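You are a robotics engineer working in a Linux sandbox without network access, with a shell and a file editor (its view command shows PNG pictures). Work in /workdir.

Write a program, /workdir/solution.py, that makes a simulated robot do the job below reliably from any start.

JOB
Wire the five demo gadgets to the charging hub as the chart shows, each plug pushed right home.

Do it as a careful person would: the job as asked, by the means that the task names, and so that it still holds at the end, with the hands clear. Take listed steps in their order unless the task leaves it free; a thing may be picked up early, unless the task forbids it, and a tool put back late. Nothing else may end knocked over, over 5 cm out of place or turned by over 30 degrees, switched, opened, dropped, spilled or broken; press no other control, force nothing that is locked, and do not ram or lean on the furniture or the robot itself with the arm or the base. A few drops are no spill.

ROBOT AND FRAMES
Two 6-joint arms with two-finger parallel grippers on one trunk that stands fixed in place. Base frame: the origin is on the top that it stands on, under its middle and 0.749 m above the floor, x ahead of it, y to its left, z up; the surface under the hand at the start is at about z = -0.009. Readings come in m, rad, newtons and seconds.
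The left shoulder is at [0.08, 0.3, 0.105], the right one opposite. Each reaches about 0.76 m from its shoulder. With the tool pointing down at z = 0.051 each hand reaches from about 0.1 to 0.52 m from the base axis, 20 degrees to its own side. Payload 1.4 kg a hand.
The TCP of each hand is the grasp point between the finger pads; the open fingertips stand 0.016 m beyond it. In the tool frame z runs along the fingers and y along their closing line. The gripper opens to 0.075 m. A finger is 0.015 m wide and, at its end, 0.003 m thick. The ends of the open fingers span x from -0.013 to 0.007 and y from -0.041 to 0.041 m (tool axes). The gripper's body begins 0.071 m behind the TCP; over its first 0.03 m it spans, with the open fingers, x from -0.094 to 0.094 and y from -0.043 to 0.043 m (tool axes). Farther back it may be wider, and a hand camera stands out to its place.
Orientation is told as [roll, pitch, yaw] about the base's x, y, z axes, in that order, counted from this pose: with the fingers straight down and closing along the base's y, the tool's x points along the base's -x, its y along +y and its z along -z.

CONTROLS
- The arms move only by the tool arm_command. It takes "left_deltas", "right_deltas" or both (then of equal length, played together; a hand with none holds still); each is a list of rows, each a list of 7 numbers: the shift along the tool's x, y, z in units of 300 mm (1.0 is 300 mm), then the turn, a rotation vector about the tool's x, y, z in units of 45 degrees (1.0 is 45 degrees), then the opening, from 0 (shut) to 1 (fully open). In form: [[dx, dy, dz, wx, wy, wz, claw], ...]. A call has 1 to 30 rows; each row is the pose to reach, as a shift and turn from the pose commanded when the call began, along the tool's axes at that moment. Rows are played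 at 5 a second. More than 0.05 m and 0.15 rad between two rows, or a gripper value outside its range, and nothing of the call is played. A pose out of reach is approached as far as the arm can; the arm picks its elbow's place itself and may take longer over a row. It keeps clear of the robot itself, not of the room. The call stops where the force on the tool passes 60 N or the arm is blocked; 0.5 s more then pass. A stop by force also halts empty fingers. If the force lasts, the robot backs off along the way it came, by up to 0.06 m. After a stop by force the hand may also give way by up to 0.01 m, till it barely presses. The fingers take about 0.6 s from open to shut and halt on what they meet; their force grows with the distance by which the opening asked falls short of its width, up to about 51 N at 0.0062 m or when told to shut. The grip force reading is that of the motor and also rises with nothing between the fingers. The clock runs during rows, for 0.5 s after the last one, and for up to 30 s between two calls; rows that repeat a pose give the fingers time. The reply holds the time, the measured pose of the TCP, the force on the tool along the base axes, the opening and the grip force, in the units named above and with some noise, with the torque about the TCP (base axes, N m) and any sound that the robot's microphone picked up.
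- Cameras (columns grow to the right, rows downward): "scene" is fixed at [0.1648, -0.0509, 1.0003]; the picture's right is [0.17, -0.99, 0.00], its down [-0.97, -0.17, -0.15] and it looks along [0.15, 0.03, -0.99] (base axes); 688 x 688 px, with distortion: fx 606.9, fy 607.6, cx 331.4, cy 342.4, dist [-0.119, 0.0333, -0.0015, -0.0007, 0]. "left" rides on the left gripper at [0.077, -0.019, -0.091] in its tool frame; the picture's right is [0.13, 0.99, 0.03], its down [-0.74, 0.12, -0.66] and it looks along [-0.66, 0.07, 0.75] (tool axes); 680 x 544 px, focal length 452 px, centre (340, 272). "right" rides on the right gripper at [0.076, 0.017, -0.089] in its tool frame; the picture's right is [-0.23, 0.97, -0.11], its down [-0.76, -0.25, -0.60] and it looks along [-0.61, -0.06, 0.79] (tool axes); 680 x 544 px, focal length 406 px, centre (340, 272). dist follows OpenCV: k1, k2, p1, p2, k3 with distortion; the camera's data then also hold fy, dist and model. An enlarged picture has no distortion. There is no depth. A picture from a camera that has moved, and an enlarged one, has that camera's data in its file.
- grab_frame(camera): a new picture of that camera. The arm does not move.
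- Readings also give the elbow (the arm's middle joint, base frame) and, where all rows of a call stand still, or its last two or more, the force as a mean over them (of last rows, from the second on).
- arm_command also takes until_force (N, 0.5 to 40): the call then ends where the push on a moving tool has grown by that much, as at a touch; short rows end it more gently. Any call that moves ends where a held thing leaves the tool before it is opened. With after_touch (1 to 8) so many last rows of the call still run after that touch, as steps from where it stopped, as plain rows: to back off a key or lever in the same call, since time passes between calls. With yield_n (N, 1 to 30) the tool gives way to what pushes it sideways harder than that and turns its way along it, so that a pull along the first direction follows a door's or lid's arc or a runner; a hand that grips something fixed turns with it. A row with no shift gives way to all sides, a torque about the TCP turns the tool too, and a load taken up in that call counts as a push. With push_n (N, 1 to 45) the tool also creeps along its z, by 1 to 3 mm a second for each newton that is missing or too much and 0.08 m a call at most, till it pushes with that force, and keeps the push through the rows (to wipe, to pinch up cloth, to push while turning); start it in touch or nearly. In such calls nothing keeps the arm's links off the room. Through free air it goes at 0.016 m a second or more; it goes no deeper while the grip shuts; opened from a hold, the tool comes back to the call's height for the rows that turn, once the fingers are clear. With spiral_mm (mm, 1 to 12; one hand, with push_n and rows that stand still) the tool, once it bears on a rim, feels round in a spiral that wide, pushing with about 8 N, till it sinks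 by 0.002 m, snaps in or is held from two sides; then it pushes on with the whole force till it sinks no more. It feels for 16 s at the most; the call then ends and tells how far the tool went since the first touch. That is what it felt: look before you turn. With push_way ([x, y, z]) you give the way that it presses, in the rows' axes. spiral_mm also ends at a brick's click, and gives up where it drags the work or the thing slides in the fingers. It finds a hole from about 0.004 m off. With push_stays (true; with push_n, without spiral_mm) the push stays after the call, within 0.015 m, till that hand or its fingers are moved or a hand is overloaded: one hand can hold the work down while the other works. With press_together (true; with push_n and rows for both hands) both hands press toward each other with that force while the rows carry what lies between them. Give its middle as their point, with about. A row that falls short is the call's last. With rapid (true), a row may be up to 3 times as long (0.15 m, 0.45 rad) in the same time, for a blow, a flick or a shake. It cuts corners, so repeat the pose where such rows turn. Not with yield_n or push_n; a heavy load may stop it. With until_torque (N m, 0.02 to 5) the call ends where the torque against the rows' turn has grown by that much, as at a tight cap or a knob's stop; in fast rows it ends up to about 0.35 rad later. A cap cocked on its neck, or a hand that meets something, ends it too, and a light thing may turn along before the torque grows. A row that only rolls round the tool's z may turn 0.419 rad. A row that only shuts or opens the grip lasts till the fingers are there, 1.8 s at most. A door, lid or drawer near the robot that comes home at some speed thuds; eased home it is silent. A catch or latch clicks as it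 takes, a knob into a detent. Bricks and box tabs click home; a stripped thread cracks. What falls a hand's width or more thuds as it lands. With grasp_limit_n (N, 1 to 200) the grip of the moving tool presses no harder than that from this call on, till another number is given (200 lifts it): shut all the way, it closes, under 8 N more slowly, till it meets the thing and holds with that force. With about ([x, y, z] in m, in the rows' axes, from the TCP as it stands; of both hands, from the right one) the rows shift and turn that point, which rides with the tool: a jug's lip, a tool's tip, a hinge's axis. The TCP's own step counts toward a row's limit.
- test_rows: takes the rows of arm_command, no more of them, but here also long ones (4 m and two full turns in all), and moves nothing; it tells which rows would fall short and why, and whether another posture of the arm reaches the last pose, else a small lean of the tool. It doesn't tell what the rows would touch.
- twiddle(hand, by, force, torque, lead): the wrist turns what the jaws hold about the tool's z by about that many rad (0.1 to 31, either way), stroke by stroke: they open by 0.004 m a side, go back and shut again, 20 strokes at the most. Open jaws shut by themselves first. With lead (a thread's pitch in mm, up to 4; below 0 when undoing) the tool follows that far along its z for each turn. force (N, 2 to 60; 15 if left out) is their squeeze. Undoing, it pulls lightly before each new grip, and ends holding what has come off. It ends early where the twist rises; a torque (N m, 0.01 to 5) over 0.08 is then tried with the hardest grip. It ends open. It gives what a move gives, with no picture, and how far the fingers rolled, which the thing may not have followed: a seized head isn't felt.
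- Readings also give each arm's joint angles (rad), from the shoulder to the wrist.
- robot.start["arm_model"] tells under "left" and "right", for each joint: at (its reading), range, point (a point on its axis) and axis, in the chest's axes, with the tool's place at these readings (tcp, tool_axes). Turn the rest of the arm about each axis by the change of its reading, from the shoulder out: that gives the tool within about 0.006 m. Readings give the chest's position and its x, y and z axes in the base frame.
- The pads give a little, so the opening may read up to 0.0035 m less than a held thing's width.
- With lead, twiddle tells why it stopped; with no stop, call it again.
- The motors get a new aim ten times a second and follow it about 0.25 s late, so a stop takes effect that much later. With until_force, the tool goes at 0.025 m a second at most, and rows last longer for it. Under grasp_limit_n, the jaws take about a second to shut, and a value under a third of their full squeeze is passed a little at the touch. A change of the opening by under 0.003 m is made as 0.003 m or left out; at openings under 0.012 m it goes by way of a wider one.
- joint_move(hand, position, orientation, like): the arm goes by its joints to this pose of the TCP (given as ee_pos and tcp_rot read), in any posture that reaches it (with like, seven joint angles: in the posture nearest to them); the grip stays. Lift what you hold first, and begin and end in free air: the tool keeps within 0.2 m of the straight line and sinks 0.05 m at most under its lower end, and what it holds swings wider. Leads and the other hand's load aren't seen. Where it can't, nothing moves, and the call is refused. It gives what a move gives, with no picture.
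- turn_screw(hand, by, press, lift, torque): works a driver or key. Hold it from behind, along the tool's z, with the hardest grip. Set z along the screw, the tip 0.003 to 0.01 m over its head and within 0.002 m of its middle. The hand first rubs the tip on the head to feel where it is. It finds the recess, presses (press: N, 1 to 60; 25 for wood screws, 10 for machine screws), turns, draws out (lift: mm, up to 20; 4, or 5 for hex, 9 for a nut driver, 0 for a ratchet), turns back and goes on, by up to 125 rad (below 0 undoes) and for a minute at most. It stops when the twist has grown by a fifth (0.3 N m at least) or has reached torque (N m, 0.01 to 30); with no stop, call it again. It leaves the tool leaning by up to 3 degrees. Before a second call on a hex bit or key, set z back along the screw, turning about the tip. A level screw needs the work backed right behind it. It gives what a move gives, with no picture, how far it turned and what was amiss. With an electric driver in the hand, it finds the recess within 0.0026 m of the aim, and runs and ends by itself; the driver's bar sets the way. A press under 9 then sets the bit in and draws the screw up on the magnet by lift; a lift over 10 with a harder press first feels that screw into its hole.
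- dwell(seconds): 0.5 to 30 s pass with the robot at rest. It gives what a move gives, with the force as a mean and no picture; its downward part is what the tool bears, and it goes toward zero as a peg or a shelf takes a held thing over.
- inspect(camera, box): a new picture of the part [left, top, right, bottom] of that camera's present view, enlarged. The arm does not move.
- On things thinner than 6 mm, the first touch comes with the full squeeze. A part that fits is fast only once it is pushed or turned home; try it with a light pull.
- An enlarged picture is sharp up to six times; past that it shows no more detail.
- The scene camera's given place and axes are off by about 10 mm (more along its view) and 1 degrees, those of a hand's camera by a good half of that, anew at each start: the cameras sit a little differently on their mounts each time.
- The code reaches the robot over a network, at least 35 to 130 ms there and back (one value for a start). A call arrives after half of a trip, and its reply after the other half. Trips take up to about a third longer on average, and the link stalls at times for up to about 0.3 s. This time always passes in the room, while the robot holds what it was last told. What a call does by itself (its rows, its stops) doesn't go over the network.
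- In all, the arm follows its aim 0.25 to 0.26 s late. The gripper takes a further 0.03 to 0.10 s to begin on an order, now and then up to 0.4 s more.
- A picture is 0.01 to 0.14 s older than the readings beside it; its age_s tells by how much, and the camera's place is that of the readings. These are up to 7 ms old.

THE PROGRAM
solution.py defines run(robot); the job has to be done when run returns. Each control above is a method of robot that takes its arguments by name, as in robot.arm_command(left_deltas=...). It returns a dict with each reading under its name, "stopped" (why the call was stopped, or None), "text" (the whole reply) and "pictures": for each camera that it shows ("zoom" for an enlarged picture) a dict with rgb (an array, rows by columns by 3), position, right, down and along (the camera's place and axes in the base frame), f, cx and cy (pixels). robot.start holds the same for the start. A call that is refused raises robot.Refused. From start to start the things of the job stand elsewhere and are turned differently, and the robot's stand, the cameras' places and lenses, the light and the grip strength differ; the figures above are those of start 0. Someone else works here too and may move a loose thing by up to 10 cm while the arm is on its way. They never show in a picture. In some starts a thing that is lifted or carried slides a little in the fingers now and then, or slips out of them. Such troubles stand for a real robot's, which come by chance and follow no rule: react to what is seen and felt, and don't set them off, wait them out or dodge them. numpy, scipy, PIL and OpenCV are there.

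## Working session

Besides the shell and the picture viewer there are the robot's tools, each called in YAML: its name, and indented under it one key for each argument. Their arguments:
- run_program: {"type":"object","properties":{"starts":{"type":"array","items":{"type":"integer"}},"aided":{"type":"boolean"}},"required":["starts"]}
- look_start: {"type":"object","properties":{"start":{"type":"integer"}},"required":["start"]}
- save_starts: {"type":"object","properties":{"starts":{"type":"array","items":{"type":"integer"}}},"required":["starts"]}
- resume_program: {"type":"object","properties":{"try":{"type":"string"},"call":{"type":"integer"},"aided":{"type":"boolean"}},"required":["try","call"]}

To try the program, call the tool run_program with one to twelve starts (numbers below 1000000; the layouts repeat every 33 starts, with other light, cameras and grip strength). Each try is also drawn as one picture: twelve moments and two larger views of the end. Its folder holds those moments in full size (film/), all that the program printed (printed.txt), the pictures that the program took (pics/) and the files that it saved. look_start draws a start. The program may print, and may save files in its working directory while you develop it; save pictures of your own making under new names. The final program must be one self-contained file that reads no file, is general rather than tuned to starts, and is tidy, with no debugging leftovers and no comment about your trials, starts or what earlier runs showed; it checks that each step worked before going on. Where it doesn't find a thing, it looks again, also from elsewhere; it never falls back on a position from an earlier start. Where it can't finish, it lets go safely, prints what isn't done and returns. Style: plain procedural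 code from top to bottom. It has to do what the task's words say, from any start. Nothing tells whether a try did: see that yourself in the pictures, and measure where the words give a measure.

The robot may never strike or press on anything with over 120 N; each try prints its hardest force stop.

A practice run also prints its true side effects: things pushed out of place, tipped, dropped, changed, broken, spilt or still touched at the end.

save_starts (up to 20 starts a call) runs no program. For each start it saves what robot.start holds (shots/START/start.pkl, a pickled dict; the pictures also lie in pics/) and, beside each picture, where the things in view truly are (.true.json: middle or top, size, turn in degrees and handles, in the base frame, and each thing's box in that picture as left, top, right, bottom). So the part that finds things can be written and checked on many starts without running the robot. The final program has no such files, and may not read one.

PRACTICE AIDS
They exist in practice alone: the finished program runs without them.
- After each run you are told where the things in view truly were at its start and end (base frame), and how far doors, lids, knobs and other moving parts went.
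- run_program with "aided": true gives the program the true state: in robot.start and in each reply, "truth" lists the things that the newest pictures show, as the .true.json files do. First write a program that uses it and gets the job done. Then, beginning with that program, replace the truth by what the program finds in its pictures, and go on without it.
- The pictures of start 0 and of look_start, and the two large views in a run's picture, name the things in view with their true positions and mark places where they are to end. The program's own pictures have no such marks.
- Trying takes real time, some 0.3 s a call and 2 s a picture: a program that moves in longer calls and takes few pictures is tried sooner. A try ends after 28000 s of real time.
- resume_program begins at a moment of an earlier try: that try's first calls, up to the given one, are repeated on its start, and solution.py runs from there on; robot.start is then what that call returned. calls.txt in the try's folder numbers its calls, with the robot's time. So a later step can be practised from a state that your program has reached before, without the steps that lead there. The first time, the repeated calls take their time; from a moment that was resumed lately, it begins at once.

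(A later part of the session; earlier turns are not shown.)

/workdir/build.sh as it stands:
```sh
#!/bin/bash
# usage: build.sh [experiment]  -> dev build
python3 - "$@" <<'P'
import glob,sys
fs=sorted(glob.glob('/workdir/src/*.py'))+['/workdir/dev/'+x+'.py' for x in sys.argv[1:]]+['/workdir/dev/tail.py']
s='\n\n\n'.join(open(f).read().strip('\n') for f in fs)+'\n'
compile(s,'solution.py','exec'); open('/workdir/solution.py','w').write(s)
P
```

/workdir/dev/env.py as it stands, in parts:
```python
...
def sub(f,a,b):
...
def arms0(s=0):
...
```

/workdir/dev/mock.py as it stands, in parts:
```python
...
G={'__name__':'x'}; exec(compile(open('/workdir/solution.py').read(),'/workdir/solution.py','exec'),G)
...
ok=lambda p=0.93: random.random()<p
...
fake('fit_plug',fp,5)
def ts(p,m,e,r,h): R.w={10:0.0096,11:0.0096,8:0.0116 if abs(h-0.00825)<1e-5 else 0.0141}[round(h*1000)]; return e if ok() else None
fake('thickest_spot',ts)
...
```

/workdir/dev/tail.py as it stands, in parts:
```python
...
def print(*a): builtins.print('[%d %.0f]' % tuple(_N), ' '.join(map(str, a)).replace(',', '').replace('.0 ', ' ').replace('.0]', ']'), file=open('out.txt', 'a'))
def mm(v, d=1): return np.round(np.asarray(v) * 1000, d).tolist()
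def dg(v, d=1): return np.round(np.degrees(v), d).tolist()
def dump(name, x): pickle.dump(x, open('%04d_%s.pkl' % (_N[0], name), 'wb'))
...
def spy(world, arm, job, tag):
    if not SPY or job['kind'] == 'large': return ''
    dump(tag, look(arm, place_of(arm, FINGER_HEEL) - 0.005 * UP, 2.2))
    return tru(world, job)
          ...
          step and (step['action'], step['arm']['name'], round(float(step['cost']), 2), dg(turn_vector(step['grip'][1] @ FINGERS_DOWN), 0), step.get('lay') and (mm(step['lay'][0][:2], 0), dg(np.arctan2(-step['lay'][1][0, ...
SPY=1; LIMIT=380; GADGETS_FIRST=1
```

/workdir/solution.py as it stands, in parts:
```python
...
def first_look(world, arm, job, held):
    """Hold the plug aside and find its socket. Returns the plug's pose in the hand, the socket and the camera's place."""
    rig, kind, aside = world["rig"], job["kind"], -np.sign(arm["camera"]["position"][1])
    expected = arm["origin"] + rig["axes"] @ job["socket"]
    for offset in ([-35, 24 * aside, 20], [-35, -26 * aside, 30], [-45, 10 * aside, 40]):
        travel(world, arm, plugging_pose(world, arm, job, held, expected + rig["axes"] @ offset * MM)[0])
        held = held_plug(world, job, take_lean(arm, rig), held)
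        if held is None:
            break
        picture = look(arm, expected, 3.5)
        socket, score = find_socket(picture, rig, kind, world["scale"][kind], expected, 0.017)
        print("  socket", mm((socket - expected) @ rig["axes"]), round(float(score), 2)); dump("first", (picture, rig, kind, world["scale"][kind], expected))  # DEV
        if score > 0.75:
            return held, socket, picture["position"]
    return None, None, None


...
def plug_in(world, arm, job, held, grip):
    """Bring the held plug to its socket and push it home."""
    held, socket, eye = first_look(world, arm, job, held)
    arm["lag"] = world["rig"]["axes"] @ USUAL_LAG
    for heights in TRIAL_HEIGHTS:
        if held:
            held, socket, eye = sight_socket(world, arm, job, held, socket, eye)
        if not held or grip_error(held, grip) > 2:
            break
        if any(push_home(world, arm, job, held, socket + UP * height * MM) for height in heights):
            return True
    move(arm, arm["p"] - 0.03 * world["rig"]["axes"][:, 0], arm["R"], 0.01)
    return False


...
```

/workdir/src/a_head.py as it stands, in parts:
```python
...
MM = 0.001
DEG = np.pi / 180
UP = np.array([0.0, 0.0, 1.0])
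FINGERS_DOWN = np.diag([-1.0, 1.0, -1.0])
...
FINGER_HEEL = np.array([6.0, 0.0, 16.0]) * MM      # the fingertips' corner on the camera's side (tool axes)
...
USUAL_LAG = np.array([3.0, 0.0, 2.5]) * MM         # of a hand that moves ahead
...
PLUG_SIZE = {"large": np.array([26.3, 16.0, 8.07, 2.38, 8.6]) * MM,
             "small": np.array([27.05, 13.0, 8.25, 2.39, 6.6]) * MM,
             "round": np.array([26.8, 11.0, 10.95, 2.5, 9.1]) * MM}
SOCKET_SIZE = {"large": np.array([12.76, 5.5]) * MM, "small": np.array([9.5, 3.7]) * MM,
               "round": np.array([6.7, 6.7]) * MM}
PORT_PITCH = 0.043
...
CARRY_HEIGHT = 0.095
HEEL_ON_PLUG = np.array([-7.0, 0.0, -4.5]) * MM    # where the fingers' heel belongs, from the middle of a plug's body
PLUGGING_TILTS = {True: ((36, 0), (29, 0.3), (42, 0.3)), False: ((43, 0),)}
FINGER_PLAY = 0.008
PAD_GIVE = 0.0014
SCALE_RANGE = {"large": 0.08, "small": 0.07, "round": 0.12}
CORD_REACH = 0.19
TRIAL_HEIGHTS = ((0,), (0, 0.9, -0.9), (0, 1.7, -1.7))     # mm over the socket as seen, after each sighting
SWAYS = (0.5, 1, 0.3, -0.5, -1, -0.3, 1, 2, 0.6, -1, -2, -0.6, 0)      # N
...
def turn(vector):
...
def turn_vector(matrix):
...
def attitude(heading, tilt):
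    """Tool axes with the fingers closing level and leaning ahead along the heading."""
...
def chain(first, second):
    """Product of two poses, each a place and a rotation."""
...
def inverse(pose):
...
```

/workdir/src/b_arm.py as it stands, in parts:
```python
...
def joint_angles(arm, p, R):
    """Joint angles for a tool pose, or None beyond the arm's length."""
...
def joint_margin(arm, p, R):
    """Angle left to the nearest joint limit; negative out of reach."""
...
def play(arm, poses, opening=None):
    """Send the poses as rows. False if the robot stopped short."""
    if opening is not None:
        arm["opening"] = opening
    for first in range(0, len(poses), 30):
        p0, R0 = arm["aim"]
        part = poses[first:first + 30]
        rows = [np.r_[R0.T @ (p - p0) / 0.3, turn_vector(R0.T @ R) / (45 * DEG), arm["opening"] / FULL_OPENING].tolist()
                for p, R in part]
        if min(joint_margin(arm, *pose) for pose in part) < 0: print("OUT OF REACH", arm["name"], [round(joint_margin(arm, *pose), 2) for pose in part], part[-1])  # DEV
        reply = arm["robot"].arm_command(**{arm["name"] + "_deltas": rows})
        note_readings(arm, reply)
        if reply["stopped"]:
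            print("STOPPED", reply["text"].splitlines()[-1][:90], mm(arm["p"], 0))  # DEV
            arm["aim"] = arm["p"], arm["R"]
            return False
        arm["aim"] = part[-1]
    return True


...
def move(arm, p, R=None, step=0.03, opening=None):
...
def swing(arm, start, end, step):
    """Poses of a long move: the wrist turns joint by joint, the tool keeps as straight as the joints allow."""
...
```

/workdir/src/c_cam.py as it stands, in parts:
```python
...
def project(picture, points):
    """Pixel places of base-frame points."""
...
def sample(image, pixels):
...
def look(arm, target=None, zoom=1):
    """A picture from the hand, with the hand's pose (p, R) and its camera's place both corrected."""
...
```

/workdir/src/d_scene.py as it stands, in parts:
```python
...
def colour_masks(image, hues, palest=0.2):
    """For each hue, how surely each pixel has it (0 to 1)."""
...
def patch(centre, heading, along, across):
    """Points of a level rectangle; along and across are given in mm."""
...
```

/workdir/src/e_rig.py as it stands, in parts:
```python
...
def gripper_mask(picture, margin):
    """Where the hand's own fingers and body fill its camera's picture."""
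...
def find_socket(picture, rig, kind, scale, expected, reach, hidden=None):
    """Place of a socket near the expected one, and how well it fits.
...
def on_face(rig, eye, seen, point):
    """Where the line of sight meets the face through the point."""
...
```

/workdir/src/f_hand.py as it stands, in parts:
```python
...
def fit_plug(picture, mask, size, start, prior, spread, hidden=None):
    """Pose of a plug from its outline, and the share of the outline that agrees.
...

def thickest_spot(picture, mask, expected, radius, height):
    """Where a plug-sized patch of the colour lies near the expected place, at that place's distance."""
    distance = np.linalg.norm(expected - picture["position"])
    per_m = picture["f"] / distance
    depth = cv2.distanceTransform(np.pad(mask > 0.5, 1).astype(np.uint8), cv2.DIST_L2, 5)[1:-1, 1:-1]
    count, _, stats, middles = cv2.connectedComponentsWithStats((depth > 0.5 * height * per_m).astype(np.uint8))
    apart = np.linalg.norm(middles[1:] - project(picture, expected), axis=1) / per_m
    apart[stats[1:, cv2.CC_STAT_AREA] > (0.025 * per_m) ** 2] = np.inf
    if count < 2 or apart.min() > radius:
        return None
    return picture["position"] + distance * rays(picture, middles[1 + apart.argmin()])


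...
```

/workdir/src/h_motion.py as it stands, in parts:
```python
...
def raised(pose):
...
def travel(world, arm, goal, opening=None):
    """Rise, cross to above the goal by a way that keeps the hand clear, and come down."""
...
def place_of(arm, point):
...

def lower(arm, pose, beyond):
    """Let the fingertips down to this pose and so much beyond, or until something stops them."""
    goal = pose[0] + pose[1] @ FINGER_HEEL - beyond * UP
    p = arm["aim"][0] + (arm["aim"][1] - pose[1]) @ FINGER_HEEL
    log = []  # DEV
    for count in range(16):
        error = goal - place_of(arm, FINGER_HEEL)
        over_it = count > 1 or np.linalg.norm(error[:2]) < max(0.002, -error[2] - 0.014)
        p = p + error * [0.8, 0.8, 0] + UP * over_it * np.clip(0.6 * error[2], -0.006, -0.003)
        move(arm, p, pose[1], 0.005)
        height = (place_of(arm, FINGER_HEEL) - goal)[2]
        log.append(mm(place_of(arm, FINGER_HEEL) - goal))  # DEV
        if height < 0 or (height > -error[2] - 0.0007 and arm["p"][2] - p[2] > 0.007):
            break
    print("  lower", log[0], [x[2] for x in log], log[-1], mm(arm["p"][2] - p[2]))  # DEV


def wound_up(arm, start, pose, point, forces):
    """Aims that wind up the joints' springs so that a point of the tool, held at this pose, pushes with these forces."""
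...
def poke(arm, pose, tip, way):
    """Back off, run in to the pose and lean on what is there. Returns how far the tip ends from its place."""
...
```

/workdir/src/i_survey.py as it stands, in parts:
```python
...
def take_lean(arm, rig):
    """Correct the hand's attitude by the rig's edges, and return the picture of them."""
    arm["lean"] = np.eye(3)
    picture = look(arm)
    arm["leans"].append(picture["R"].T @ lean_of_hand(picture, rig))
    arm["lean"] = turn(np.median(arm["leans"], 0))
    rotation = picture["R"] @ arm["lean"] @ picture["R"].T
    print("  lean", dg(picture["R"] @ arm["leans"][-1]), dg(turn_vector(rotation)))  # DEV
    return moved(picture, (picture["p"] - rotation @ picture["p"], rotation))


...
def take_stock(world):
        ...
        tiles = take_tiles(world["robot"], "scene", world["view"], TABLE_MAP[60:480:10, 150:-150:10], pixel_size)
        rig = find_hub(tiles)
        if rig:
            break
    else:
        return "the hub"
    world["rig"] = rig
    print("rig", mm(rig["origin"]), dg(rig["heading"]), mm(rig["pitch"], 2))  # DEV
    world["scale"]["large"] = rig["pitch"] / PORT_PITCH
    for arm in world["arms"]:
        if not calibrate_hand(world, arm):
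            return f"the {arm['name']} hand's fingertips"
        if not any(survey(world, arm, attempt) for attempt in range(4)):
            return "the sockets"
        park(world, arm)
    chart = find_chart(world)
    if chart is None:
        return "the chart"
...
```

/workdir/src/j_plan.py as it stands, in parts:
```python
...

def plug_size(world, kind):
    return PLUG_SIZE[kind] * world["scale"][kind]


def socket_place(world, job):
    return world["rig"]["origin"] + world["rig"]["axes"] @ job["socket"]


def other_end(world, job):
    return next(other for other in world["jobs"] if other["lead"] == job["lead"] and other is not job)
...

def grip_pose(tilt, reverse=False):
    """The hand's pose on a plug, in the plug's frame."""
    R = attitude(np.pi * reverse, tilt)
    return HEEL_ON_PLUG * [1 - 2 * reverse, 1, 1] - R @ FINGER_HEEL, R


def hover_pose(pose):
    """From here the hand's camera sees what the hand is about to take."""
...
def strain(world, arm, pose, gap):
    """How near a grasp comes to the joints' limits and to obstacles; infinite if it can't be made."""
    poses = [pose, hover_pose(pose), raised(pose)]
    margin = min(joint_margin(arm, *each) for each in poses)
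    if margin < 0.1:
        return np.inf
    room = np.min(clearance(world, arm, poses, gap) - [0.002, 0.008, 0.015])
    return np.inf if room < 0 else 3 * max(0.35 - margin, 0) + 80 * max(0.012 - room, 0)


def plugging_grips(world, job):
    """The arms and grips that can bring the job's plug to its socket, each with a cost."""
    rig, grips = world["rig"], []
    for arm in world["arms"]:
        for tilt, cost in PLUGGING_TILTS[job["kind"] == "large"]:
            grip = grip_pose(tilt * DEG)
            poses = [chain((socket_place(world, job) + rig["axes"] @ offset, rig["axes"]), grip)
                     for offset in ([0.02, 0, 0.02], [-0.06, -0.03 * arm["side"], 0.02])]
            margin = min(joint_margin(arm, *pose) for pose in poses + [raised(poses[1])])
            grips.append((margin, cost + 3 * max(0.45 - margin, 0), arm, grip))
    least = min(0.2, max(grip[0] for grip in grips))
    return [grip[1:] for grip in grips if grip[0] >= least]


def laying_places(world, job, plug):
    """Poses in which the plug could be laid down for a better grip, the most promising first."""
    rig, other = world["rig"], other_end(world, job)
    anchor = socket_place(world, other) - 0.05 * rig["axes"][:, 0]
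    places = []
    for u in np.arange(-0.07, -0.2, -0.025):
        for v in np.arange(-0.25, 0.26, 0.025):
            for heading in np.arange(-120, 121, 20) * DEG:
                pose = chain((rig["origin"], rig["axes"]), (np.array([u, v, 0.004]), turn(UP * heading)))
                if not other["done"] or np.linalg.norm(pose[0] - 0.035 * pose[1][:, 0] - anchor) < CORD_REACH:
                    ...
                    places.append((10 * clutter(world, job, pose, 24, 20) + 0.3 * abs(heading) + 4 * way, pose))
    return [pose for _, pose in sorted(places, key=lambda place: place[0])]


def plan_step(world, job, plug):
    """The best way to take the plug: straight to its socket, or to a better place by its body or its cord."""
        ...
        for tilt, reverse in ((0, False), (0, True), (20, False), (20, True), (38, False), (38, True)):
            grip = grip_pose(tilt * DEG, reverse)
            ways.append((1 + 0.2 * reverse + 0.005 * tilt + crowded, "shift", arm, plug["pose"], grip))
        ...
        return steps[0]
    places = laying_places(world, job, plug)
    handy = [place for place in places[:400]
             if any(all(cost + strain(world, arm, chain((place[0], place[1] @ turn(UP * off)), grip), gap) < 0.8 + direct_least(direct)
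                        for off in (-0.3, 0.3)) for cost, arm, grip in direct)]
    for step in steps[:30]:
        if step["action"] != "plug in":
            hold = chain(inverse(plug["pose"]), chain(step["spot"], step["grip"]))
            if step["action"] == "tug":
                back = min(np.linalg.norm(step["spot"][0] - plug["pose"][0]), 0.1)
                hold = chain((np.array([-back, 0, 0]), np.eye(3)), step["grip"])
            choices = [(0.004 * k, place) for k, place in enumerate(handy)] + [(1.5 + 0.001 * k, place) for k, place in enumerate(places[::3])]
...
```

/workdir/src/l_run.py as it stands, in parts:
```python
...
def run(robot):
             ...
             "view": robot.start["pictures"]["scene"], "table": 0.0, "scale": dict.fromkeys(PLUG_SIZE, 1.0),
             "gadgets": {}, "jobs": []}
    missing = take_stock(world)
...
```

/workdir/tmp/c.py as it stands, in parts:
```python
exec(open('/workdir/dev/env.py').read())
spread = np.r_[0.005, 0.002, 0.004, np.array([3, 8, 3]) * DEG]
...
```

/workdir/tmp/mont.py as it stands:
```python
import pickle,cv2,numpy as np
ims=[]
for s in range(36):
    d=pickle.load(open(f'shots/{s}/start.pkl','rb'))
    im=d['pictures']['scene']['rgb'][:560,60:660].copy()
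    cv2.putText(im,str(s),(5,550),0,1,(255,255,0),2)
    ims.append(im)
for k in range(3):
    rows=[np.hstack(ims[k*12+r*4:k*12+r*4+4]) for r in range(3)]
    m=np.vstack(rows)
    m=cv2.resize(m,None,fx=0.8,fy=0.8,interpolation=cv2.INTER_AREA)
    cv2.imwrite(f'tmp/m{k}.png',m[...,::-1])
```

```bash
cd /workdir && cp -r src /tmp/src_027 && cat > /tmp/ed.py <<'E'
exec(open('/workdir/dev/env.py').read())
sub('a_head.py','np.array([12.76, 5.5])','np.array([13.0, 5.6])')
sub('a_head.py','''HEEL_ON_PLUG = np.array([-7.0, 0.0, -4.5]) * MM    # where the fingers' heel belongs, from the middle of a plug's body
PLUGGING_TILTS = {True: ((36, 0), (29, 0.3), (42, 0.3)), False: ((43, 0),)}
FINGER_PLAY = 0.008
PAD_GIVE = 0.0014
SCALE_RANGE = {"large": 0.08, "small": 0.07, "round": 0.12}
''','''HEEL_BEHIND = {"large": 4.5 * MM, "small": 8.5 * MM, "round": 6 * MM}      # the middle of a plug's body
PLUGGING_TILTS = {"large": (36, 29, 42), "small": (45,), "round": (43,)}   # degrees, the best first
FINGER_PLAY = 0.008
PAD_GIVE = 0.001
SCALE_SPREAD = {"large": 0.03, "small": 0.005, "round": 0.05}
''')
# lower
sub('h_motion.py','''        if height < 0 or (height > -error[2] - 0.0007 and arm["p"][2] - p[2] > 0.007):
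''','''        if height < 0 or arm["p"][2] - p[2] > (0.007 if height > -error[2] - 0.0007 else 0.013):
''')
sub('h_motion.py','''def lower(arm, pose, beyond):''','''def close_in(arm, pose, opening):
    """Come to just over a grasp, allowing for how far the hand hangs under its aim."""
    move(arm, pose[0] + UP * (0.02 + max(arm["aim"][0][2] - arm["p"][2], 0)), pose[1], 0.012, opening)


def lower(arm, pose, beyond):''')
# plan
sub('j_plan.py','''def plug_size(world, kind):
    return PLUG_SIZE[kind] * world["scale"][kind]
''','''def plug_size(world, kind):
    return PLUG_SIZE[kind] * world["scale"][kind]


def note_scale(world, kind, scale, spread):
    """Weigh a new measure of a kind of plug's scale against what is known of it."""
    world["scale weight"][kind] += spread ** -2
    world["scale"][kind] += (scale - world["scale"][kind]) * spread ** -2 / world["scale weight"][kind]
''')
sub('j_plan.py','''def grip_pose(tilt, reverse=False):
    """The hand's pose on a plug, in the plug's frame."""
    R = attitude(np.pi * reverse, tilt)
    return HEEL_ON_PLUG * [1 - 2 * reverse, 1, 1] - R @ FINGER_HEEL, R
''','''def grip_pose(kind, tilt, reverse=False):
    """The hand's pose on a plug, in the plug's frame."""
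    R = attitude(np.pi * reverse, tilt)
    return np.array([HEEL_BEHIND[kind] * (2 * reverse - 1), 0, -PLUG_SIZE[kind][2] / 2]) - R @ FINGER_HEEL, R
''')
sub('j_plan.py','''        for tilt, cost in PLUGGING_TILTS[job["kind"] == "large"]:
            grip = grip_pose(tilt * DEG)
''','''        for rank, tilt in enumerate(PLUGGING_TILTS[job["kind"]]):
            grip = grip_pose(job["kind"], tilt * DEG)
''')
sub('j_plan.py','grips.append((margin, cost + 3 *','grips.append((margin, 0.3 * (rank > 0) + 3 *')
sub('j_plan.py','grip = grip_pose(tilt * DEG, reverse)','grip = grip_pose(job["kind"], tilt * DEG, reverse)')
s=open('src/j_plan.py').read()
a=s.index('    places = laying_places(world, job, plug)\n    handy'); 
s=s[:a]+'''    places = laying_places(world, job, plug)
    for step in steps[:30]:
        if step["action"] != "plug in":
            back = min(np.linalg.norm(step["spot"][0] - plug["pose"][0]), 0.1)
            hold = chain((np.array([-back, 0, 0]), np.eye(3)), step["grip"])
            extra, step["lay"] = laying_pose(world, step["arm"], places, hold)
            step["cost"] += extra
    best = min(steps[:30], key=lambda step: step["cost"], default=None)
    return best if best and best["cost"] < np.inf else None
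'''
s=s.replace('''    return [pose for _, pose in sorted(places, key=lambda place: place[0])]
''','''    places = [pose for _, pose in sorted(places, key=lambda place: place[0])]
    grips, gap = plugging_grips(world, job), plug_size(world, job["kind"])[1] + FINGER_PLAY
    limit = 0.8 + min(cost for cost, _, _ in grips)
    handy = [(p, R) for p, R in places[:400]
             if any(all(cost + strain(world, arm, chain((p, R @ turn(UP * off)), grip), gap) < limit for off in (-0.3, 0.3))
                    for cost, arm, grip in grips)]
    return ([(0.004 * k, place) for k, place in enumerate(handy)]
            + [(1.5 + 0.001 * k, place) for k, place in enumerate(places[::3])])


def laying_pose(world, arm, places, hold):
    """The first of the places that the hand reaches with this hold on the plug: its cost and the hand's pose."""
    poses = ((cost, chain(place, hold)) for cost, place in places)
    return next((choice for choice in poses if strain(world, arm, choice[1], 0.024) < 0.7), (np.inf, None))
''').replace('"""Poses in which the plug could be laid down for a better grip, the most promising first."""','"""Poses in which the plug could be laid down for a better grip, each with a cost, the cheapest first."""')
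open('src/j_plan.py','w').write(s)
sub('i_survey.py','''    world["scale"]["large"] = rig["pitch"] / PORT_PITCH
''','''    note_scale(world, "large", rig["pitch"] / PORT_PITCH, 0.008)
''')
sub('l_run.py','''             "gadgets": {}, "jobs": []}''','''             "scale weight": {kind: spread ** -2 for kind, spread in SCALE_SPREAD.items()}, "gadgets": {}, "jobs": []}''')
sub('f_hand.py','''def thickest_spot(picture, mask, expected, radius, height):''','''def thickest_spot(picture, mask, crossing, expected, radius):''')
sub('f_hand.py','''    depth = cv2.distanceTransform(np.pad(mask > 0.5, 1).astype(np.uint8), cv2.DIST_L2, 5)[1:-1, 1:-1]
    count, _, stats, middles = cv2.connectedComponentsWithStats((depth > 0.5 * height * per_m).astype(np.uint8))
''','''    joined = cv2.morphologyEx(mask, cv2.MORPH_CLOSE, np.ones((int(0.0035 * per_m) * 2 + 1,) * 2))
    solid = (mask > 0.5) | ((joined > 0.5) & (cv2.dilate(crossing, np.ones((7, 7))) > 0.5))
    depth = cv2.distanceTransform(np.pad(solid, 1).astype(np.uint8), cv2.DIST_L2, 5)[1:-1, 1:-1]
    count, _, stats, middles = cv2.connectedComponentsWithStats((depth > 0.004 * per_m).astype(np.uint8))
''')
E
python3 /tmp/ed.py
cat > src/k_act.py <<'E'
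# ---------------------------------------------------------------- taking and laying down

def set_fingers(arm, opening):
    play(arm, [arm["aim"]] * 3, opening)


def lead_mask(world, job, picture):
    return colour_masks(picture["rgb"], [world["hues"][job["lead"]]], 0.13)[0]


def nearly_level(pose):
    """The pose with its slope limited."""
    level = turn(UP * np.arctan2(pose[1][1, 0], pose[1][0, 0]))
    return pose[0], level @ turn(np.clip(turn_vector(level.T @ pose[1]), -8 * DEG, 8 * DEG))


def spot_plug(world, arm, job, expected):
    """Pose of the job's plug under the hovering hand; None if it isn't there."""
    picture = look(arm, expected[0], 1.5)
    masks = colour_masks(picture["rgb"], world["hues"], 0.13)
    mask = masks[job["lead"]]
    spot = thickest_spot(picture, mask, masks.sum(0) - mask, expected[0], 0.045)
    dump("spot", (picture, world["hues"], job, plug_size(world, job["kind"]), expected))  # DEV
    if spot is None:
        print("  no spot")  # DEV
        return None
    spread = np.r_[0.02, 0.02, 0.01, np.array([10, 6, 15]) * DEG]
    own, other = (fit_plug(picture, mask, plug_size(world, end["kind"]), (spot, expected[1]), expected, spread)
                  for end in (job, other_end(world, job)))
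    print("  spot", mm((own[0] - expected[0]) @ expected[1], 0), dg(turn_vector(expected[1].T @ own[1]), 0), own[2], other[2])  # DEV
    return None if own[2] < 0.25 or other[2] > max(own[2] + 0.1, 0.78) else own[:2]


def held_plug(world, arm, job, held):
    """Pose of the plug in the hand's frame, starting from where it was; None if the fingers don't hold it."""
    kind, size = job["kind"], plug_size(world, job["kind"])
    if abs(arm["gap"] + PAD_GIVE - size[1]) > 0.0015:
        print("  gap wrong", mm(arm["gap"]))  # DEV
        return None
    picture = look(arm, place_of(arm, arm["lean"] @ FINGER_HEEL), 3.2)
    hand = picture["p"], picture["R"]
    start, spread = chain(hand, held), np.r_[0.005, 0.002, 0.004, np.array([3, 8, 3]) * DEG]
    *pose, agreement = fit_plug(picture, lead_mask(world, job, picture), size, start, start, spread,
                                gripper_mask(picture, 0.001))
    dump("held", (picture, world["hues"][job["lead"]], size, start))  # DEV
    if agreement < 0.28:
        print("  held poor", agreement)  # DEV
        return None
    p, R = chain(inverse(hand), pose)
    eye, scale = arm["camera"]["position"] + arm["camera shift"], world["scale"][kind]
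    # The plug lies midway between the fingers, so where it seems to lie aside its size is misjudged.
    note_scale(world, kind, scale * (1 + np.clip(p[1] / eye[1], -0.05, 0.05)), 0.3 * MM / abs(eye[1]))
    held = eye + (p - eye) * world["scale"][kind] / scale, R
    print("  held", mm(heel_and_tilt(held)[0]), dg(turn_vector(R.T @ FINGERS_DOWN)), agreement, "gap", mm(arm["gap"]), round(world["scale"][kind], 3))  # DEV
    return held


def heel_and_tilt(held):
    """The fingers' heel in the frame of the plug that they hold, and how far they lean along it."""
    p, R = inverse(held)
    return p + R @ FINGER_HEEL, np.arctan2(R[0, 2], -R[2, 2])


def grip_error(held, grip):
    """How far the plug sits from where it should in the fingers; up to 1 is good."""
    along, _, up = heel_and_tilt(held)[0] - heel_and_tilt(inverse(grip))[0]
    return max(along / 0.003, -along / 0.004, up / 0.0022, np.linalg.norm(turn_vector(held[1] @ grip[1])) / (8 * DEG))


def take_plug(world, arm, job, pose, grip, exactly):
    """Close the fingers on the plug's body with their tips on the table. Returns its pose in the hand, or None."""
    kind = job["kind"]
    for tolerance in (1, 1.3, np.inf):
        size = plug_size(world, kind)
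        grasp = chain(nearly_level(pose), grip)
        if min(joint_margin(arm, *grasp), joint_margin(arm, *raised(grasp))) < 0.02:
            print("  out of reach")  # DEV
            return None
        close_in(arm, grasp, size[1] + FINGER_PLAY)
        picture = look(arm, pose[0], 2.6)
        spread = np.r_[0.006, 0.006, 0.006, np.array([4, 3, 4]) * DEG]
        before = pose  # DEV
        *pose, agreement = fit_plug(picture, lead_mask(world, job, picture), size, pose, pose, spread,
                                    gripper_mask(picture, 0.001))
        print("  refit", mm((pose[0] - before[0]) @ before[1]), dg(turn_vector(before[1].T @ pose[1])), agreement); dump("refit", (picture, world["hues"][job["lead"]], size, before))  # DEV
        grasp = chain(nearly_level(pose), grip)
        if agreement < 0.2 or joint_margin(arm, *grasp) < 0.02:
            return None
        lower(arm, grasp, 0.0015)
        set_fingers(arm, 0)
        if abs(arm["gap"] + PAD_GIVE - size[1]) < 0.0008 + 1.5 * size[1] / np.sqrt(world["scale weight"][kind]):
            note_scale(world, kind, (arm["gap"] + PAD_GIVE) / PLUG_SIZE[kind][1], 0.025)
            held = held_plug(world, arm, job, inverse(grip)) if exactly else inverse(grip)
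            if held and grip_error(held, grip) < tolerance:
                return held
            pose = chain((arm["p"], arm["R"]), held) if held else pose
        else: print("  gap", mm(arm["gap"])); dump("badgap", look(arm, place_of(arm, FINGER_HEEL), 2.5))  # DEV
        set_fingers(arm, size[1] + FINGER_PLAY)
    return None


def take_cord(world, arm, job, spot, grip):
    """Close the fingers on the job's cord near this spot."""
    picture = look(arm, spot[0], 1.5)
    across = np.arange(-35, 35.1, 0.5)
    area = patch(spot[0], np.arctan2(spot[1][1, 0], spot[1][0, 0]), np.arange(-4, 5), across)
    cover = ndimage.gaussian_filter1d(sample(lead_mask(world, job, picture), project(picture, area)).mean(0), 3)
    best = np.argmax(cover - 0.005 * np.abs(across))
    print("  cord at", across[best], round(float(cover[best]), 2))  # DEV
    if cover[best] < 0.3:
        return False
    grasp = chain((area[4, best], spot[1]), grip)
    close_in(arm, grasp, 0.018)
    lower(arm, grasp, 0.02)
    set_fingers(arm, 0)
    print("  cord gap", mm(arm["gap"]))  # DEV
    return 0.0005 < arm["gap"] < 0.005


def let_go(arm):
    """Open the fingers a little and draw them back along their length."""
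    set_fingers(arm, max(arm["gap"] + 0.01, 0.016))
    move(arm, arm["aim"][0] - 0.03 * arm["aim"][1][:, 2], step=0.01)


def lay_down(world, arm, pose):
    travel(world, arm, (pose[0] + 0.02 * UP, pose[1]))
    lower(arm, pose, 0.02)
    let_go(arm)


# ---------------------------------------------------------------- plugging in

def plugging_pose(world, arm, job, held, tip_place):
    """The tool's pose that holds the plug square to the sockets with its tip here, and that tip in the tool's frame.

    At a gadget the hand leans back a little more where it would meet the gadget before the plug is home.
    """
    size, (heel, tilt) = plug_size(world, job["kind"]), heel_and_tilt(held)
    needed = np.interp(size[0] / 2 - heel[0], *TILT_AT_GADGET) * (job["kind"] != "large")
    axes = world["rig"]["axes"] @ turn([0, -np.clip(needed - tilt, 0, 4 * DEG), 0])
    tip = chain((np.zeros(3), arm["lean"]), chain(held, (np.array([size[0] / 2 + size[4], 0, 0]), np.eye(3))))
    return chain((tip_place, axes), inverse(tip)), tip[0]


def sighting_offset(world, arm, job, held):
    """Where to set the plug's tip on the face so that the camera sees the socket over the plug, between the fingers."""
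    size = plug_size(world, job["kind"])
    eye = (arm["camera"]["position"] + arm["camera shift"] - held[0]) @ held[1]
    notch = np.array([0, 0, (size[2] + SOCKET_SIZE[job["kind"]][1]) / 2 + 0.001])
    stretch = (size[0] / 2 + size[4] - eye[0]) / (size[0] / 2 - np.array([0, 0.01, 0]) - eye[0])
    return world["rig"]["axes"] @ ((eye + (notch - eye) * stretch) * [0, -1, -1])


def first_look(world, arm, job, held):
    """Hold the plug aside and find its socket. Returns the plug's pose in the hand, the socket and the camera's place."""
    rig, kind, aside = world["rig"], job["kind"], -np.sign(arm["camera"]["position"][1])
    expected = arm["origin"] + rig["axes"] @ job["socket"]
    for offset in ([-35, 24 * aside, 13 if kind == "large" else 20], [-35, -26 * aside, 30], [-45, 10 * aside, 40]):
        pose = plugging_pose(world, arm, job, held, expected + rig["axes"] @ offset * MM)[0]
        if np.linalg.norm(pose[0] - arm["p"]) < 0.08 and arm["lean"].any(where=np.eye(3) == 0):
            move(arm, arm["p"] - 0.025 * rig["axes"][:, 0], arm["R"], 0.015)
            move(arm, *pose, 0.015)
        else:
            travel(world, arm, pose)
        take_lean(arm, rig)
        seen = held_plug(world, arm, job, held)
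        if seen is None and arm["gap"] < 0.006:
            break
        picture = look(arm, expected, 3.5)
        socket, score = find_socket(picture, rig, kind, world["scale"][kind], expected, 0.017)
        print("  socket", mm((socket - expected) @ rig["axes"]), round(float(score), 2)); dump("first", (picture, rig, kind, world["scale"][kind], expected))  # DEV
        if seen and score > 0.75:
            return seen, socket, picture["position"]
    return None, None, None


def sight_socket(world, arm, job, held, socket, eye):
    """Set the plug's tip on the face under the socket, and find the socket anew from there."""
    rig, kind = world["rig"], job["kind"]
    log = []  # DEV
    for _ in range(5):
        pose, tip = plugging_pose(world, arm, job, held, socket + sighting_offset(world, arm, job, held))
        error = poke(arm, pose, tip, rig["axes"][:, 0]) @ rig["axes"]
        socket = on_face(rig, eye, socket, place_of(arm, tip))
        log.append(mm(error))  # DEV
        if (np.abs(error) < [0.002, 0.0012, 0.0012]).all():
            break
    print("  sight", *log)  # DEV
    picture = look(arm, socket - 0.008 * UP, 3.2)
    seen, score = find_socket(picture, rig, kind, world["scale"][kind], socket, 0.006, gripper_mask(picture, 0.0004))
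    print("  close", mm((seen - socket) @ rig["axes"]), round(float(score), 2)); dump("close", (picture, rig, kind, world["scale"][kind], socket, seen, held))  # DEV
    return seen if score > 0.62 else socket


def push_home(world, arm, job, held, target):
    """Set the plug's tip on the target, wiggle it in and push. Returns "home", "stuck" or "missed"."""
    axes = world["rig"]["axes"]
    inward, left, _ = axes.T
    pose, tip = plugging_pose(world, arm, job, held, target)

    def depth():
        return (place_of(arm, tip) - target) @ inward

    def push(*forces):
        resting = pose[0] + arm["lag"] + depth() * inward, pose[1]
        play(arm, wound_up(arm, arm["aim"], resting, tip, [ahead * inward + aside * left for ahead, aside in forces]))
        log.append((forces[-1][0], *mm((place_of(arm, tip) - target) @ axes)))  # DEV

    log = []  # DEV
    for count in range(6):
        error = poke(arm, pose, tip, inward) @ axes
        log.append(mm(error))  # DEV
        if error[0] > 0.0012 or (np.abs(error[1:]) < np.array([1.0, 0.5]) * (1 + 0.15 * count) * MM).all():
            break
    print("  poke", *log); log = []  # DEV
    snaps = arm["heard"].count("snap")
    push(*[(2, sway) for sway in SWAYS], (5, 0), (8, 0), (11, 0), (14, 0), (14, 0))
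    for force in (19, 24, 30, None):
        push((6, 0), (2, 0))
        if arm["heard"].count("snap") > snaps or depth() < 0.002 or force is None:
            break
        push((force / 2, 0), (force, 0), (force, 1.5), (force, -1.5), (min(force, 19), 0))
    outcome = "home" if arm["heard"].count("snap") > snaps else "stuck" if force is None else "missed"
    print("  push", outcome, *log, spy(world, arm, job, outcome))  # DEV
    push((0, 0))
    for back in (0.03, 0.05, 0.07):
        if outcome != "home" and depth() > 0.001:
            move(arm, pose[0] + arm["lag"] - back * inward, pose[1], 0.005)
            print("  pulled", mm(depth()))  # DEV
    return outcome


def plug_in(world, arm, job, held, grip):
    """Bring the held plug to its socket and push it home."""
    arm["lag"] = world["rig"]["axes"] @ USUAL_LAG
    for heights in TRIAL_HEIGHTS:
        held, socket, eye = first_look(world, arm, job, held)
        if not held or grip_error(held, grip) > 1.8:
            break
        socket = sight_socket(world, arm, job, held, socket, eye)
        for height in heights:
            outcome = push_home(world, arm, job, held, socket + UP * height * MM)
            if outcome == "home":
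                return True
            if outcome == "stuck":
                break
    move(arm, arm["p"] - 0.03 * world["rig"]["axes"][:, 0], arm["R"], 0.01)
    return False


def carry_out(world, job, plug, step):
    """Do one planned step, and note where it failed."""
    arm, grip, action = step["arm"], step["grip"], step["action"]
    arm["lean"] = np.eye(3)
    grasp = chain(step["spot"], grip)
    travel(world, arm, hover_pose(grasp), 0.03)
    if action == "tug":
        held = take_cord(world, arm, job, step["spot"], grip)
    else:
        pose = spot_plug(world, arm, job, plug["pose"])
        if pose is None:
            job["misses"].append((plug["centre"], "not there"))
        held = pose and take_plug(world, arm, job, pose, grip, action == "plug in")
    if not held:
        job["misses"].append((plug["centre"], (action, arm["name"])))
        let_go(arm)
    elif action != "plug in":
        lay_down(world, arm, step["lay"])
    elif grip_error(held, grip) < 1.6 and plug_in(world, arm, job, held, grip):
        job["done"] = True
        let_go(arm)
    else:
        job["misses"].append((plug["centre"], (action, arm["name"])))
        lay_down(world, arm, laying_pose(world, arm, laying_places(world, job, plug), grip)[1] or grasp)
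E
python3 - <<'E'
exec(open('/workdir/dev/env.py').read())
sub('a_head.py','FINGER_PLAY = 0.008\n','''TILT_AT_GADGET = np.array([10, 32]) * MM, np.array([50, 40]) * DEG         # by the heel's distance from its face
FINGER_PLAY = 0.008
''')
# simpler: plug_in backs off after each round, first_look always travels (low hops stay low)
sub('k_act.py','''        pose = plugging_pose(world, arm, job, held, expected + rig["axes"] @ offset * MM)[0]
        if np.linalg.norm(pose[0] - arm["p"]) < 0.08 and arm["lean"].any(where=np.eye(3) == 0):
            move(arm, arm["p"] - 0.025 * rig["axes"][:, 0], arm["R"], 0.015)
            move(arm, *pose, 0.015)
        else:
            travel(world, arm, pose)
''','''        travel(world, arm, plugging_pose(world, arm, job, held, expected + rig["axes"] @ offset * MM)[0])
''')
sub('k_act.py','''                break
    move(arm, arm["p"] - 0.03 * world["rig"]["axes"][:, 0], arm["R"], 0.01)
''','''                break
        move(arm, arm["p"] - 0.03 * world["rig"]["axes"][:, 0], arm["R"], 0.01)
''')
sub('i_survey.py','''    print("  lean", dg(picture["R"] @ arm["leans"][-1]), dg(turn_vector(rotation)))  # DEV
''','''    print("  lean", dg(picture["R"] @ arm["leans"][-1]), dg(turn_vector(rotation)))  # DEV
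''')
sub('/workdir/dev/tail.py',"if not SPY or job['kind'] == 'large': return ''","if not SPY or tag != 'stuck': return ''")
sub('/workdir/dev/tail.py',"SPY=1; LIMIT=380; GADGETS_FIRST=1","SPY=1; LIMIT=1100; GADGETS_FIRST=0")
sub('/workdir/dev/mock.py',"def ts(p,m,e,r,h): R.w={10:0.0096,11:0.0096,8:0.0116 if abs(h-0.00825)<1e-5 else 0.0141}[round(h*1000)]; return e if ok() else None","""_co=G['carry_out']
def co(w,j,*a): R.w={'round':0.0100,'small':0.012,'large':0.0143}[j['kind']]; return _co(w,j,*a)
G['carry_out']=co
def ts(p,m,c,e,r): return e if ok() else None""")
E
./build.sh && time python3 dev/mock.py 1
```

```text
303
      1 Not 1.
      2 Not 3.
      1 OUT np.float64(0.
      1 OUT np.float64(0.25
     25 RESULT False
      7 RESULT True
real	0m41.868s
user	0m41.904s
sys	0m0.237s
```

```bash
cd /workdir && grep -B3 -A1 'OUT OF' /tmp/mock/out.txt | cut -c1-400
```

```text
[31 35] chart hues [  51.    8.  139. -135.  -88.]
[31 35] names [  47.    5.  135. -136.  -89.] [1 2 -1 0 -2] [1. 1. 1. 1. 1.] 0.23
[33 35] JOB purple large turn 1 ([318 232] 71 15.2 1.67) truth ([328 239 -5] 70 90) ('plug in' 'right' 0.94 [0 -42 0] None)
[33 35] OUT OF REACH right [np.float64(0.26) np.float64(0.25) np.float64(0.24) np.float64(0.24) np.float64(0.24) np.float64(0.26) np.float64(0.29) np.float64(0.33) np.float64(0.39) np.float64(0.45) np.float64(0.51) np.float64(0.57) np.float64(0.63) np.float64(0.68) np.float64(0.72) np.float64(0.74) np.float64(0.76) np.float64(0.77) np.float64(0.76) np.float64(0.73) np.float64(0.56) np.float64(0.3)
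       [-0.8016  0.3264  0.5009]
--
[486 665] heard: snap
[487 666] RESULT the gadget end of lead 3 False
[488 669] JOB purple round turn 5 ([318 232] 71 15.2 1.67) truth None ('plug in' 'right' 0.33 [0 -43 0] None)
[488 669] OUT OF REACH right [np.float64(0.26) np.float64(0.26) np.float64(0.26) np.float64(0.26) np.float64(0.26) np.float64(0.27) np.float64(0.29) np.float64(0.33) np.float64(0.37) np.float64(0.42) np.float64(0.48) np.float64(0.53) np.float64(0.58) np.float64(0.63) np.float64(0.67) np.float64(0.71) np.float64(0.73) np.float64(0.75) np.float64(0.75) np.float64(0.73) np.float64(0.56) np.float64(0.
       [-0.7927  0.3264  0.5148]
```

```bash
cd /workdir && grep 'OUT OF' /tmp/mock/out.txt | sed 's/np.float64//g' | cut -c1-400 | head -1; cat > /tmp/a.py <<'E'
exec(open('/workdir/dev/env.py').read())
arm=arms0(0)[1]
start=np.array([0.17,-0.5,0.15]),attitude(-0.5,0.2)
g=hover_pose(chain((np.array([0.318,0.232,0.0]),turn(UP*71*DEG)),grip_pose('large',42*DEG)))
end=raised(g)
print(joint_angles(arm,*start),joint_angles(arm,*end),arm['range'].T,arm['zero'])
print([round(float(joint_margin(arm,*p)),2) for p in swing(arm,start,end,0.035)])
E
python3 /tmp/a.py
```

```text
[33 35] OUT OF REACH right [(0.26) (0.25) (0.24) (0.24) (0.24) (0.26) (0.29) (0.33) (0.39) (0.45) (0.51) (0.57) (0.63) (0.68) (0.72) (0.74) (0.76) (0.77) (0.76) (0.73) (0.56) (0.3) -1 (-0.02) (0.14)] (array([0.3144 0.2217 0.0569]) array([[-0.2768 -0.9452  0.173 ]
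[-1.0452 -0.1768  0.      1.8701  1.2766  1.4675 -0.5363] None [[-2.5831 -1.5359  0.      0.0349 -1.5359  0.0349 -2.0595]
 [ 3.0194  2.0595  0.      3.0543  1.5359  3.1067  2.0595]] [ 0.      1.5709  0.      0.2403 -0.2404  1.5708  0.    ]
[0.25, 0.24, 0.24, 0.24, 0.26, 0.29, 0.33, 0.39, 0.45, 0.51, 0.57, 0.63, 0.68, 0.72, 0.74, 0.76, 0.77, 0.76, 0.73, 0.56, 0.3, -1.0]
```

```bash
cd /workdir && python3 - <<'E'
exec(open('/workdir/dev/env.py').read())
sub('j_plan.py','poses = [pose, hover_pose(pose), raised(pose)]','poses = [pose, hover_pose(pose), raised(pose), raised(hover_pose(pose))]')
sub('j_plan.py','[0.002, 0.008, 0.015])','[0.002, 0.008, 0.015, 0.015])')
sub('b_arm.py','''[round(joint_margin(arm, *pose), 2) for pose in part], part[-1])''','''[round(float(joint_margin(arm, *pose)), 2) for pose in part[-6:]], mm(part[-1][0], 0))''')
sub('b_arm.py','''        arm["aim"] = part[-1]
''','''        arm["aim"] = part[-1] if joint_margin(arm, *part[-1]) > 0 else (arm["p"], arm["R"])
''')
E
./build.sh && python3 dev/mock.py 2
```

```text
395
      2 Not 1.
      2 Not 3.
      2 Not 5.
     42 RESULT False
      4 RESULT True
```

run_program:
  starts: [2,17,31,5]
  aided: true

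```text
start 2: the program ran to its end; ended at 1119 s after 849 calls; force stops 0; side effects: none; picture: runs/028_start2/film.png
truly, at the start (base frame, m): yellow lead middle [0.332, -0.041, -0.004]; yellow large plug middle [0.357, 0.099, -0.003], turned 26.0 degrees; yellow round plug middle [0.23, -0.163, -0.002], turned 160.0 degrees; red lead middle [0.149, -0.093, -0.005]; red large plug middle [0.138, 0.067, -0.003], turned 24.0 degrees; red small plug middle [0.175, -0.239, -0.003], turned -124.0 degrees; green lead middle [0.317, -0.11, -0.003]; green large plug middle [0.342, 0.02, -0.003], turned 16.0 degrees; green round plug middle [0.284, -0.263, -0.002], turned 177.0 degrees; blue lead middle [0.349, -0.198, -0.005]; blue large plug middle [0.271, -0.052, -0.003], turned 33.0 degrees; blue small plug middle [0.371, -0.363, -0.003], turned 177.0 degrees; purple lead middle [0.192, -0.019, -0.003]; purple large plug middle [0.292, 0.113, -0.003], turned -45.0 degrees; purple small plug middle [0.17, -0.175, -0.003], turned -166.0 degrees; wiring chart middle [0.62, -0.149, 0.206], turned -97.0 degrees
truly, at the end (base frame, m): yellow lead middle [0.279, -0.125, 0.003]; yellow large plug middle [0.378, -0.043, 0.011], turned -95.0 degrees; yellow round plug middle [0.219, -0.15, 0.0], turned -45.0 degrees; red lead middle [0.345, -0.005, 0.032]; red large plug middle [0.374, -0.085, 0.011], turned -92.0 degrees; red small plug middle [0.448, 0.077, 0.058], turned -93.0 degrees; green lead middle [0.316, -0.194, 0.017]; green large plug middle [0.37, -0.124, 0.011], turned -95.0 degrees; green round plug middle [0.422, -0.234, 0.058], turned -3.0 degrees; blue lead middle [0.288, -0.163, 0.004]; blue large plug middle [0.365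, -0.164, 0.012], turned -100.0 degrees; blue small plug middle [0.302, -0.271, -0.002], turned -102.0 degrees; purple lead middle [0.267, -0.224, 0.011]; purple large plug middle [0.363, -0.205, 0.011], turned -97.0 degrees; purple small plug middle [0.304, -0.321, 0.002], turned -110.0 degrees; front cover middle [0.26, -0.56, 0.002], turned -96.0 degrees

start 17: the program ran to its end; ended at 979 s after 780 calls; force stops 0; side effects: none; picture: runs/028_start17/film.png
truly, at the start (base frame, m): yellow lead middle [0.26, 0.015, 0.002]; yellow large plug middle [0.341, 0.167, 0.002], turned -28.0 degrees; yellow round plug middle [0.175, -0.133, 0.004], turned 149.0 degrees; red lead middle [0.14, 0.057, 0.0]; red large plug middle [0.206, 0.194, 0.002], turned -46.0 degrees; red small plug middle [0.186, -0.08, 0.002], turned -166.0 degrees; green lead middle [0.297, -0.139, 0.0]; green large plug middle [0.33, 0.029, 0.002], turned -12.0 degrees; green round plug middle [0.26, -0.306, 0.003], turned 165.0 degrees; blue lead middle [0.225, -0.054, 0.002]; blue large plug middle [0.255, 0.109, 0.002], turned -21.0 degrees; blue small plug middle [0.263, -0.212, 0.002], turned -163.0 degrees; purple lead middle [0.293, 0.031, 0.001]; purple large plug middle [0.27, 0.174, 0.002], turned 60.0 degrees; purple small plug middle [0.351, -0.102, 0.003], turned -158.0 degrees; camera module middle [0.316, -0.458, 0.012], turned -101.0 degrees
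truly, at the end (base frame, m): yellow lead middle [0.344, 0.019, 0.031]; yellow large plug middle [0.38, 0.049, 0.017], turned -99.0 degrees; yellow round plug middle [0.447, 0.055, 0.063], turned -99.0 degrees; red lead middle [0.365, 0.058, 0.04]; red large plug middle [0.372, 0.007, 0.017], turned -99.0 degrees; red small plug middle [0.462, 0.157, 0.064], turned -97.0 degrees; green lead middle [0.299, -0.073, 0.025]; green large plug middle [0.231, -0.096, 0.006], turned -1.0 degrees; green round plug middle [0.409, -0.149, 0.063], turned 79.0 degrees; blue lead middle [0.326, -0.029, 0.025]; blue large plug middle [0.356, -0.077, 0.018], turned -101.0 degrees; blue small plug middle [0.424, -0.046, 0.064], turned -101.0 degrees; purple lead middle [0.281, -0.079, 0.014]; purple large plug middle [0.349, -0.118, 0.018], turned -102.0 degrees; purple small plug middle [0.271, -0.165, 0.003], turned -90.0 degrees; front cover middle [0.222, -0.46, 0.008], turned -87.0 degrees

start 31: the program ran to its end; ended at 1016 s after 749 calls; force stops 0; side effects: none; picture: runs/028_start31/film.png
truly, at the start (base frame, m): yellow lead middle [0.312, 0.208, -0.006]; yellow large plug middle [0.275, 0.372, -0.004], turned 3.0 degrees; yellow round plug middle [0.316, 0.037, -0.002], turned 168.0 degrees; red lead middle [0.172, 0.044, -0.006]; red large plug middle [0.194, 0.207, -0.004], turned -14.0 degrees; red small plug middle [0.233, -0.093, -0.004], turned -126.0 degrees; green lead middle [0.355, 0.089, -0.005]; green large plug middle [0.38, 0.251, -0.004], turned -1.0 degrees; green round plug middle [0.321, -0.077, -0.002], turned 167.0 degrees; blue lead middle [0.284, -0.073, -0.006]; blue large plug middle [0.301, 0.086, -0.004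], turned -28.0 degrees; blue small plug middle [0.36, -0.214, -0.004], turned -139.0 degrees; purple lead middle [0.212, 0.15, -0.006]; purple large plug middle [0.202, 0.319, -0.004], turned 6.0 degrees; purple small plug middle [0.214, -0.018, -0.004], turned -169.0 degrees; camera module middle [0.388, -0.364, 0.007], turned -92.0 degrees
truly, at the end (base frame, m): yellow lead middle [0.327, 0.129, 0.029]; yellow large plug middle [0.379, 0.148, 0.012], turned -95.0 degrees; yellow round plug middle [0.439, 0.164, 0.059], turned -108.0 degrees; red lead middle [0.351, 0.167, 0.036]; red large plug middle [0.377, 0.104, 0.011], turned -91.0 degrees; red small plug middle [0.445, 0.267, 0.058], turned -92.0 degrees; green lead middle [0.321, 0.028, 0.032]; green large plug middle [0.376, 0.063, 0.011], turned -94.0 degrees; green round plug middle [0.431, -0.044, 0.059], turned -93.0 degrees; blue lead middle [0.325, 0.017, 0.021]; blue large plug middle [0.374, 0.02, 0.011], turned -93.0 degrees; blue small plug middle [0.436, 0.059, 0.058], turned -91.0 degrees; purple lead middle [0.272, 0.049, 0.015]; purple large plug middle [0.356, 0.034, -0.003], turned -121.0 degrees; purple small plug middle [0.298, -0.063, -0.001], turned -143.0 degrees; chassis middle [0.251, -0.483, 0.003], turned -80.0 degrees

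start 5: the program ran to its end; ended at 1110 s after 819 calls; force stops 1, the hardest at 62 N; side effects: none; picture: runs/028_start5/film.png
truly, at the start (base frame, m): yellow lead middle [0.268, -0.056, 0.004]; yellow large plug middle [0.216, 0.082, 0.004], turned 27.0 degrees; yellow round plug middle [0.31, -0.218, 0.003], turned -170.0 degrees; red lead middle [0.162, -0.19, 0.001]; red large plug middle [0.138, -0.037, 0.002], turned -16.0 degrees; red small plug middle [0.255, -0.312, 0.004], turned -125.0 degrees; green lead middle [0.271, -0.129, 0.001]; green large plug middle [0.18, 0.009, 0.002], turned 46.0 degrees; green round plug middle [0.311, -0.294, 0.003], turned -173.0 degrees; blue lead middle [0.245, -0.13, 0.004]; blue large plug middle [0.21, 0.019, 0.002], turned 29.0 degrees; blue small plug middle [0.164, -0.251, 0.002], turned 114.0 degrees; purple lead middle [0.251, -0.084, 0.002]; purple large plug middle [0.305, 0.058, 0.004], turned -56.0 degrees; purple small plug middle [0.226, -0.251, 0.002], turned 173.0 degrees; wiring chart middle [0.541, -0.195, 0.207], turned -92.0 degrees
truly, at the end (base frame, m): yellow lead middle [0.284, -0.017, 0.022]; yellow large plug middle [0.367, 0.064, 0.009], turned -77.0 degrees; yellow round plug middle [0.286, -0.161, 0.003], turned -174.0 degrees; red lead middle [0.29, 0.032, 0.044]; red large plug middle [0.312, -0.032, 0.016], turned -90.0 degrees; red small plug middle [0.375, 0.131, 0.063], turned -83.0 degrees; green lead middle [0.225, 0.007, 0.038]; green large plug middle [0.311, -0.072, 0.016], turned -94.0 degrees; green round plug middle [0.165, 0.043, 0.004], turned -1.0 degrees; blue lead middle [0.277, -0.045, 0.046]; blue large plug middle [0.31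, -0.113, 0.017], turned -96.0 degrees; blue small plug middle [0.37, -0.072, 0.064], turned 80.0 degrees; purple lead middle [0.241, -0.106, 0.011]; purple large plug middle [0.309, -0.155, 0.016], turned -92.0 degrees; purple small plug middle [0.221, -0.205, 0.004], turned -173.0 degrees; front cover middle [0.205, -0.51, 0.007], turned -114.0 degrees
```

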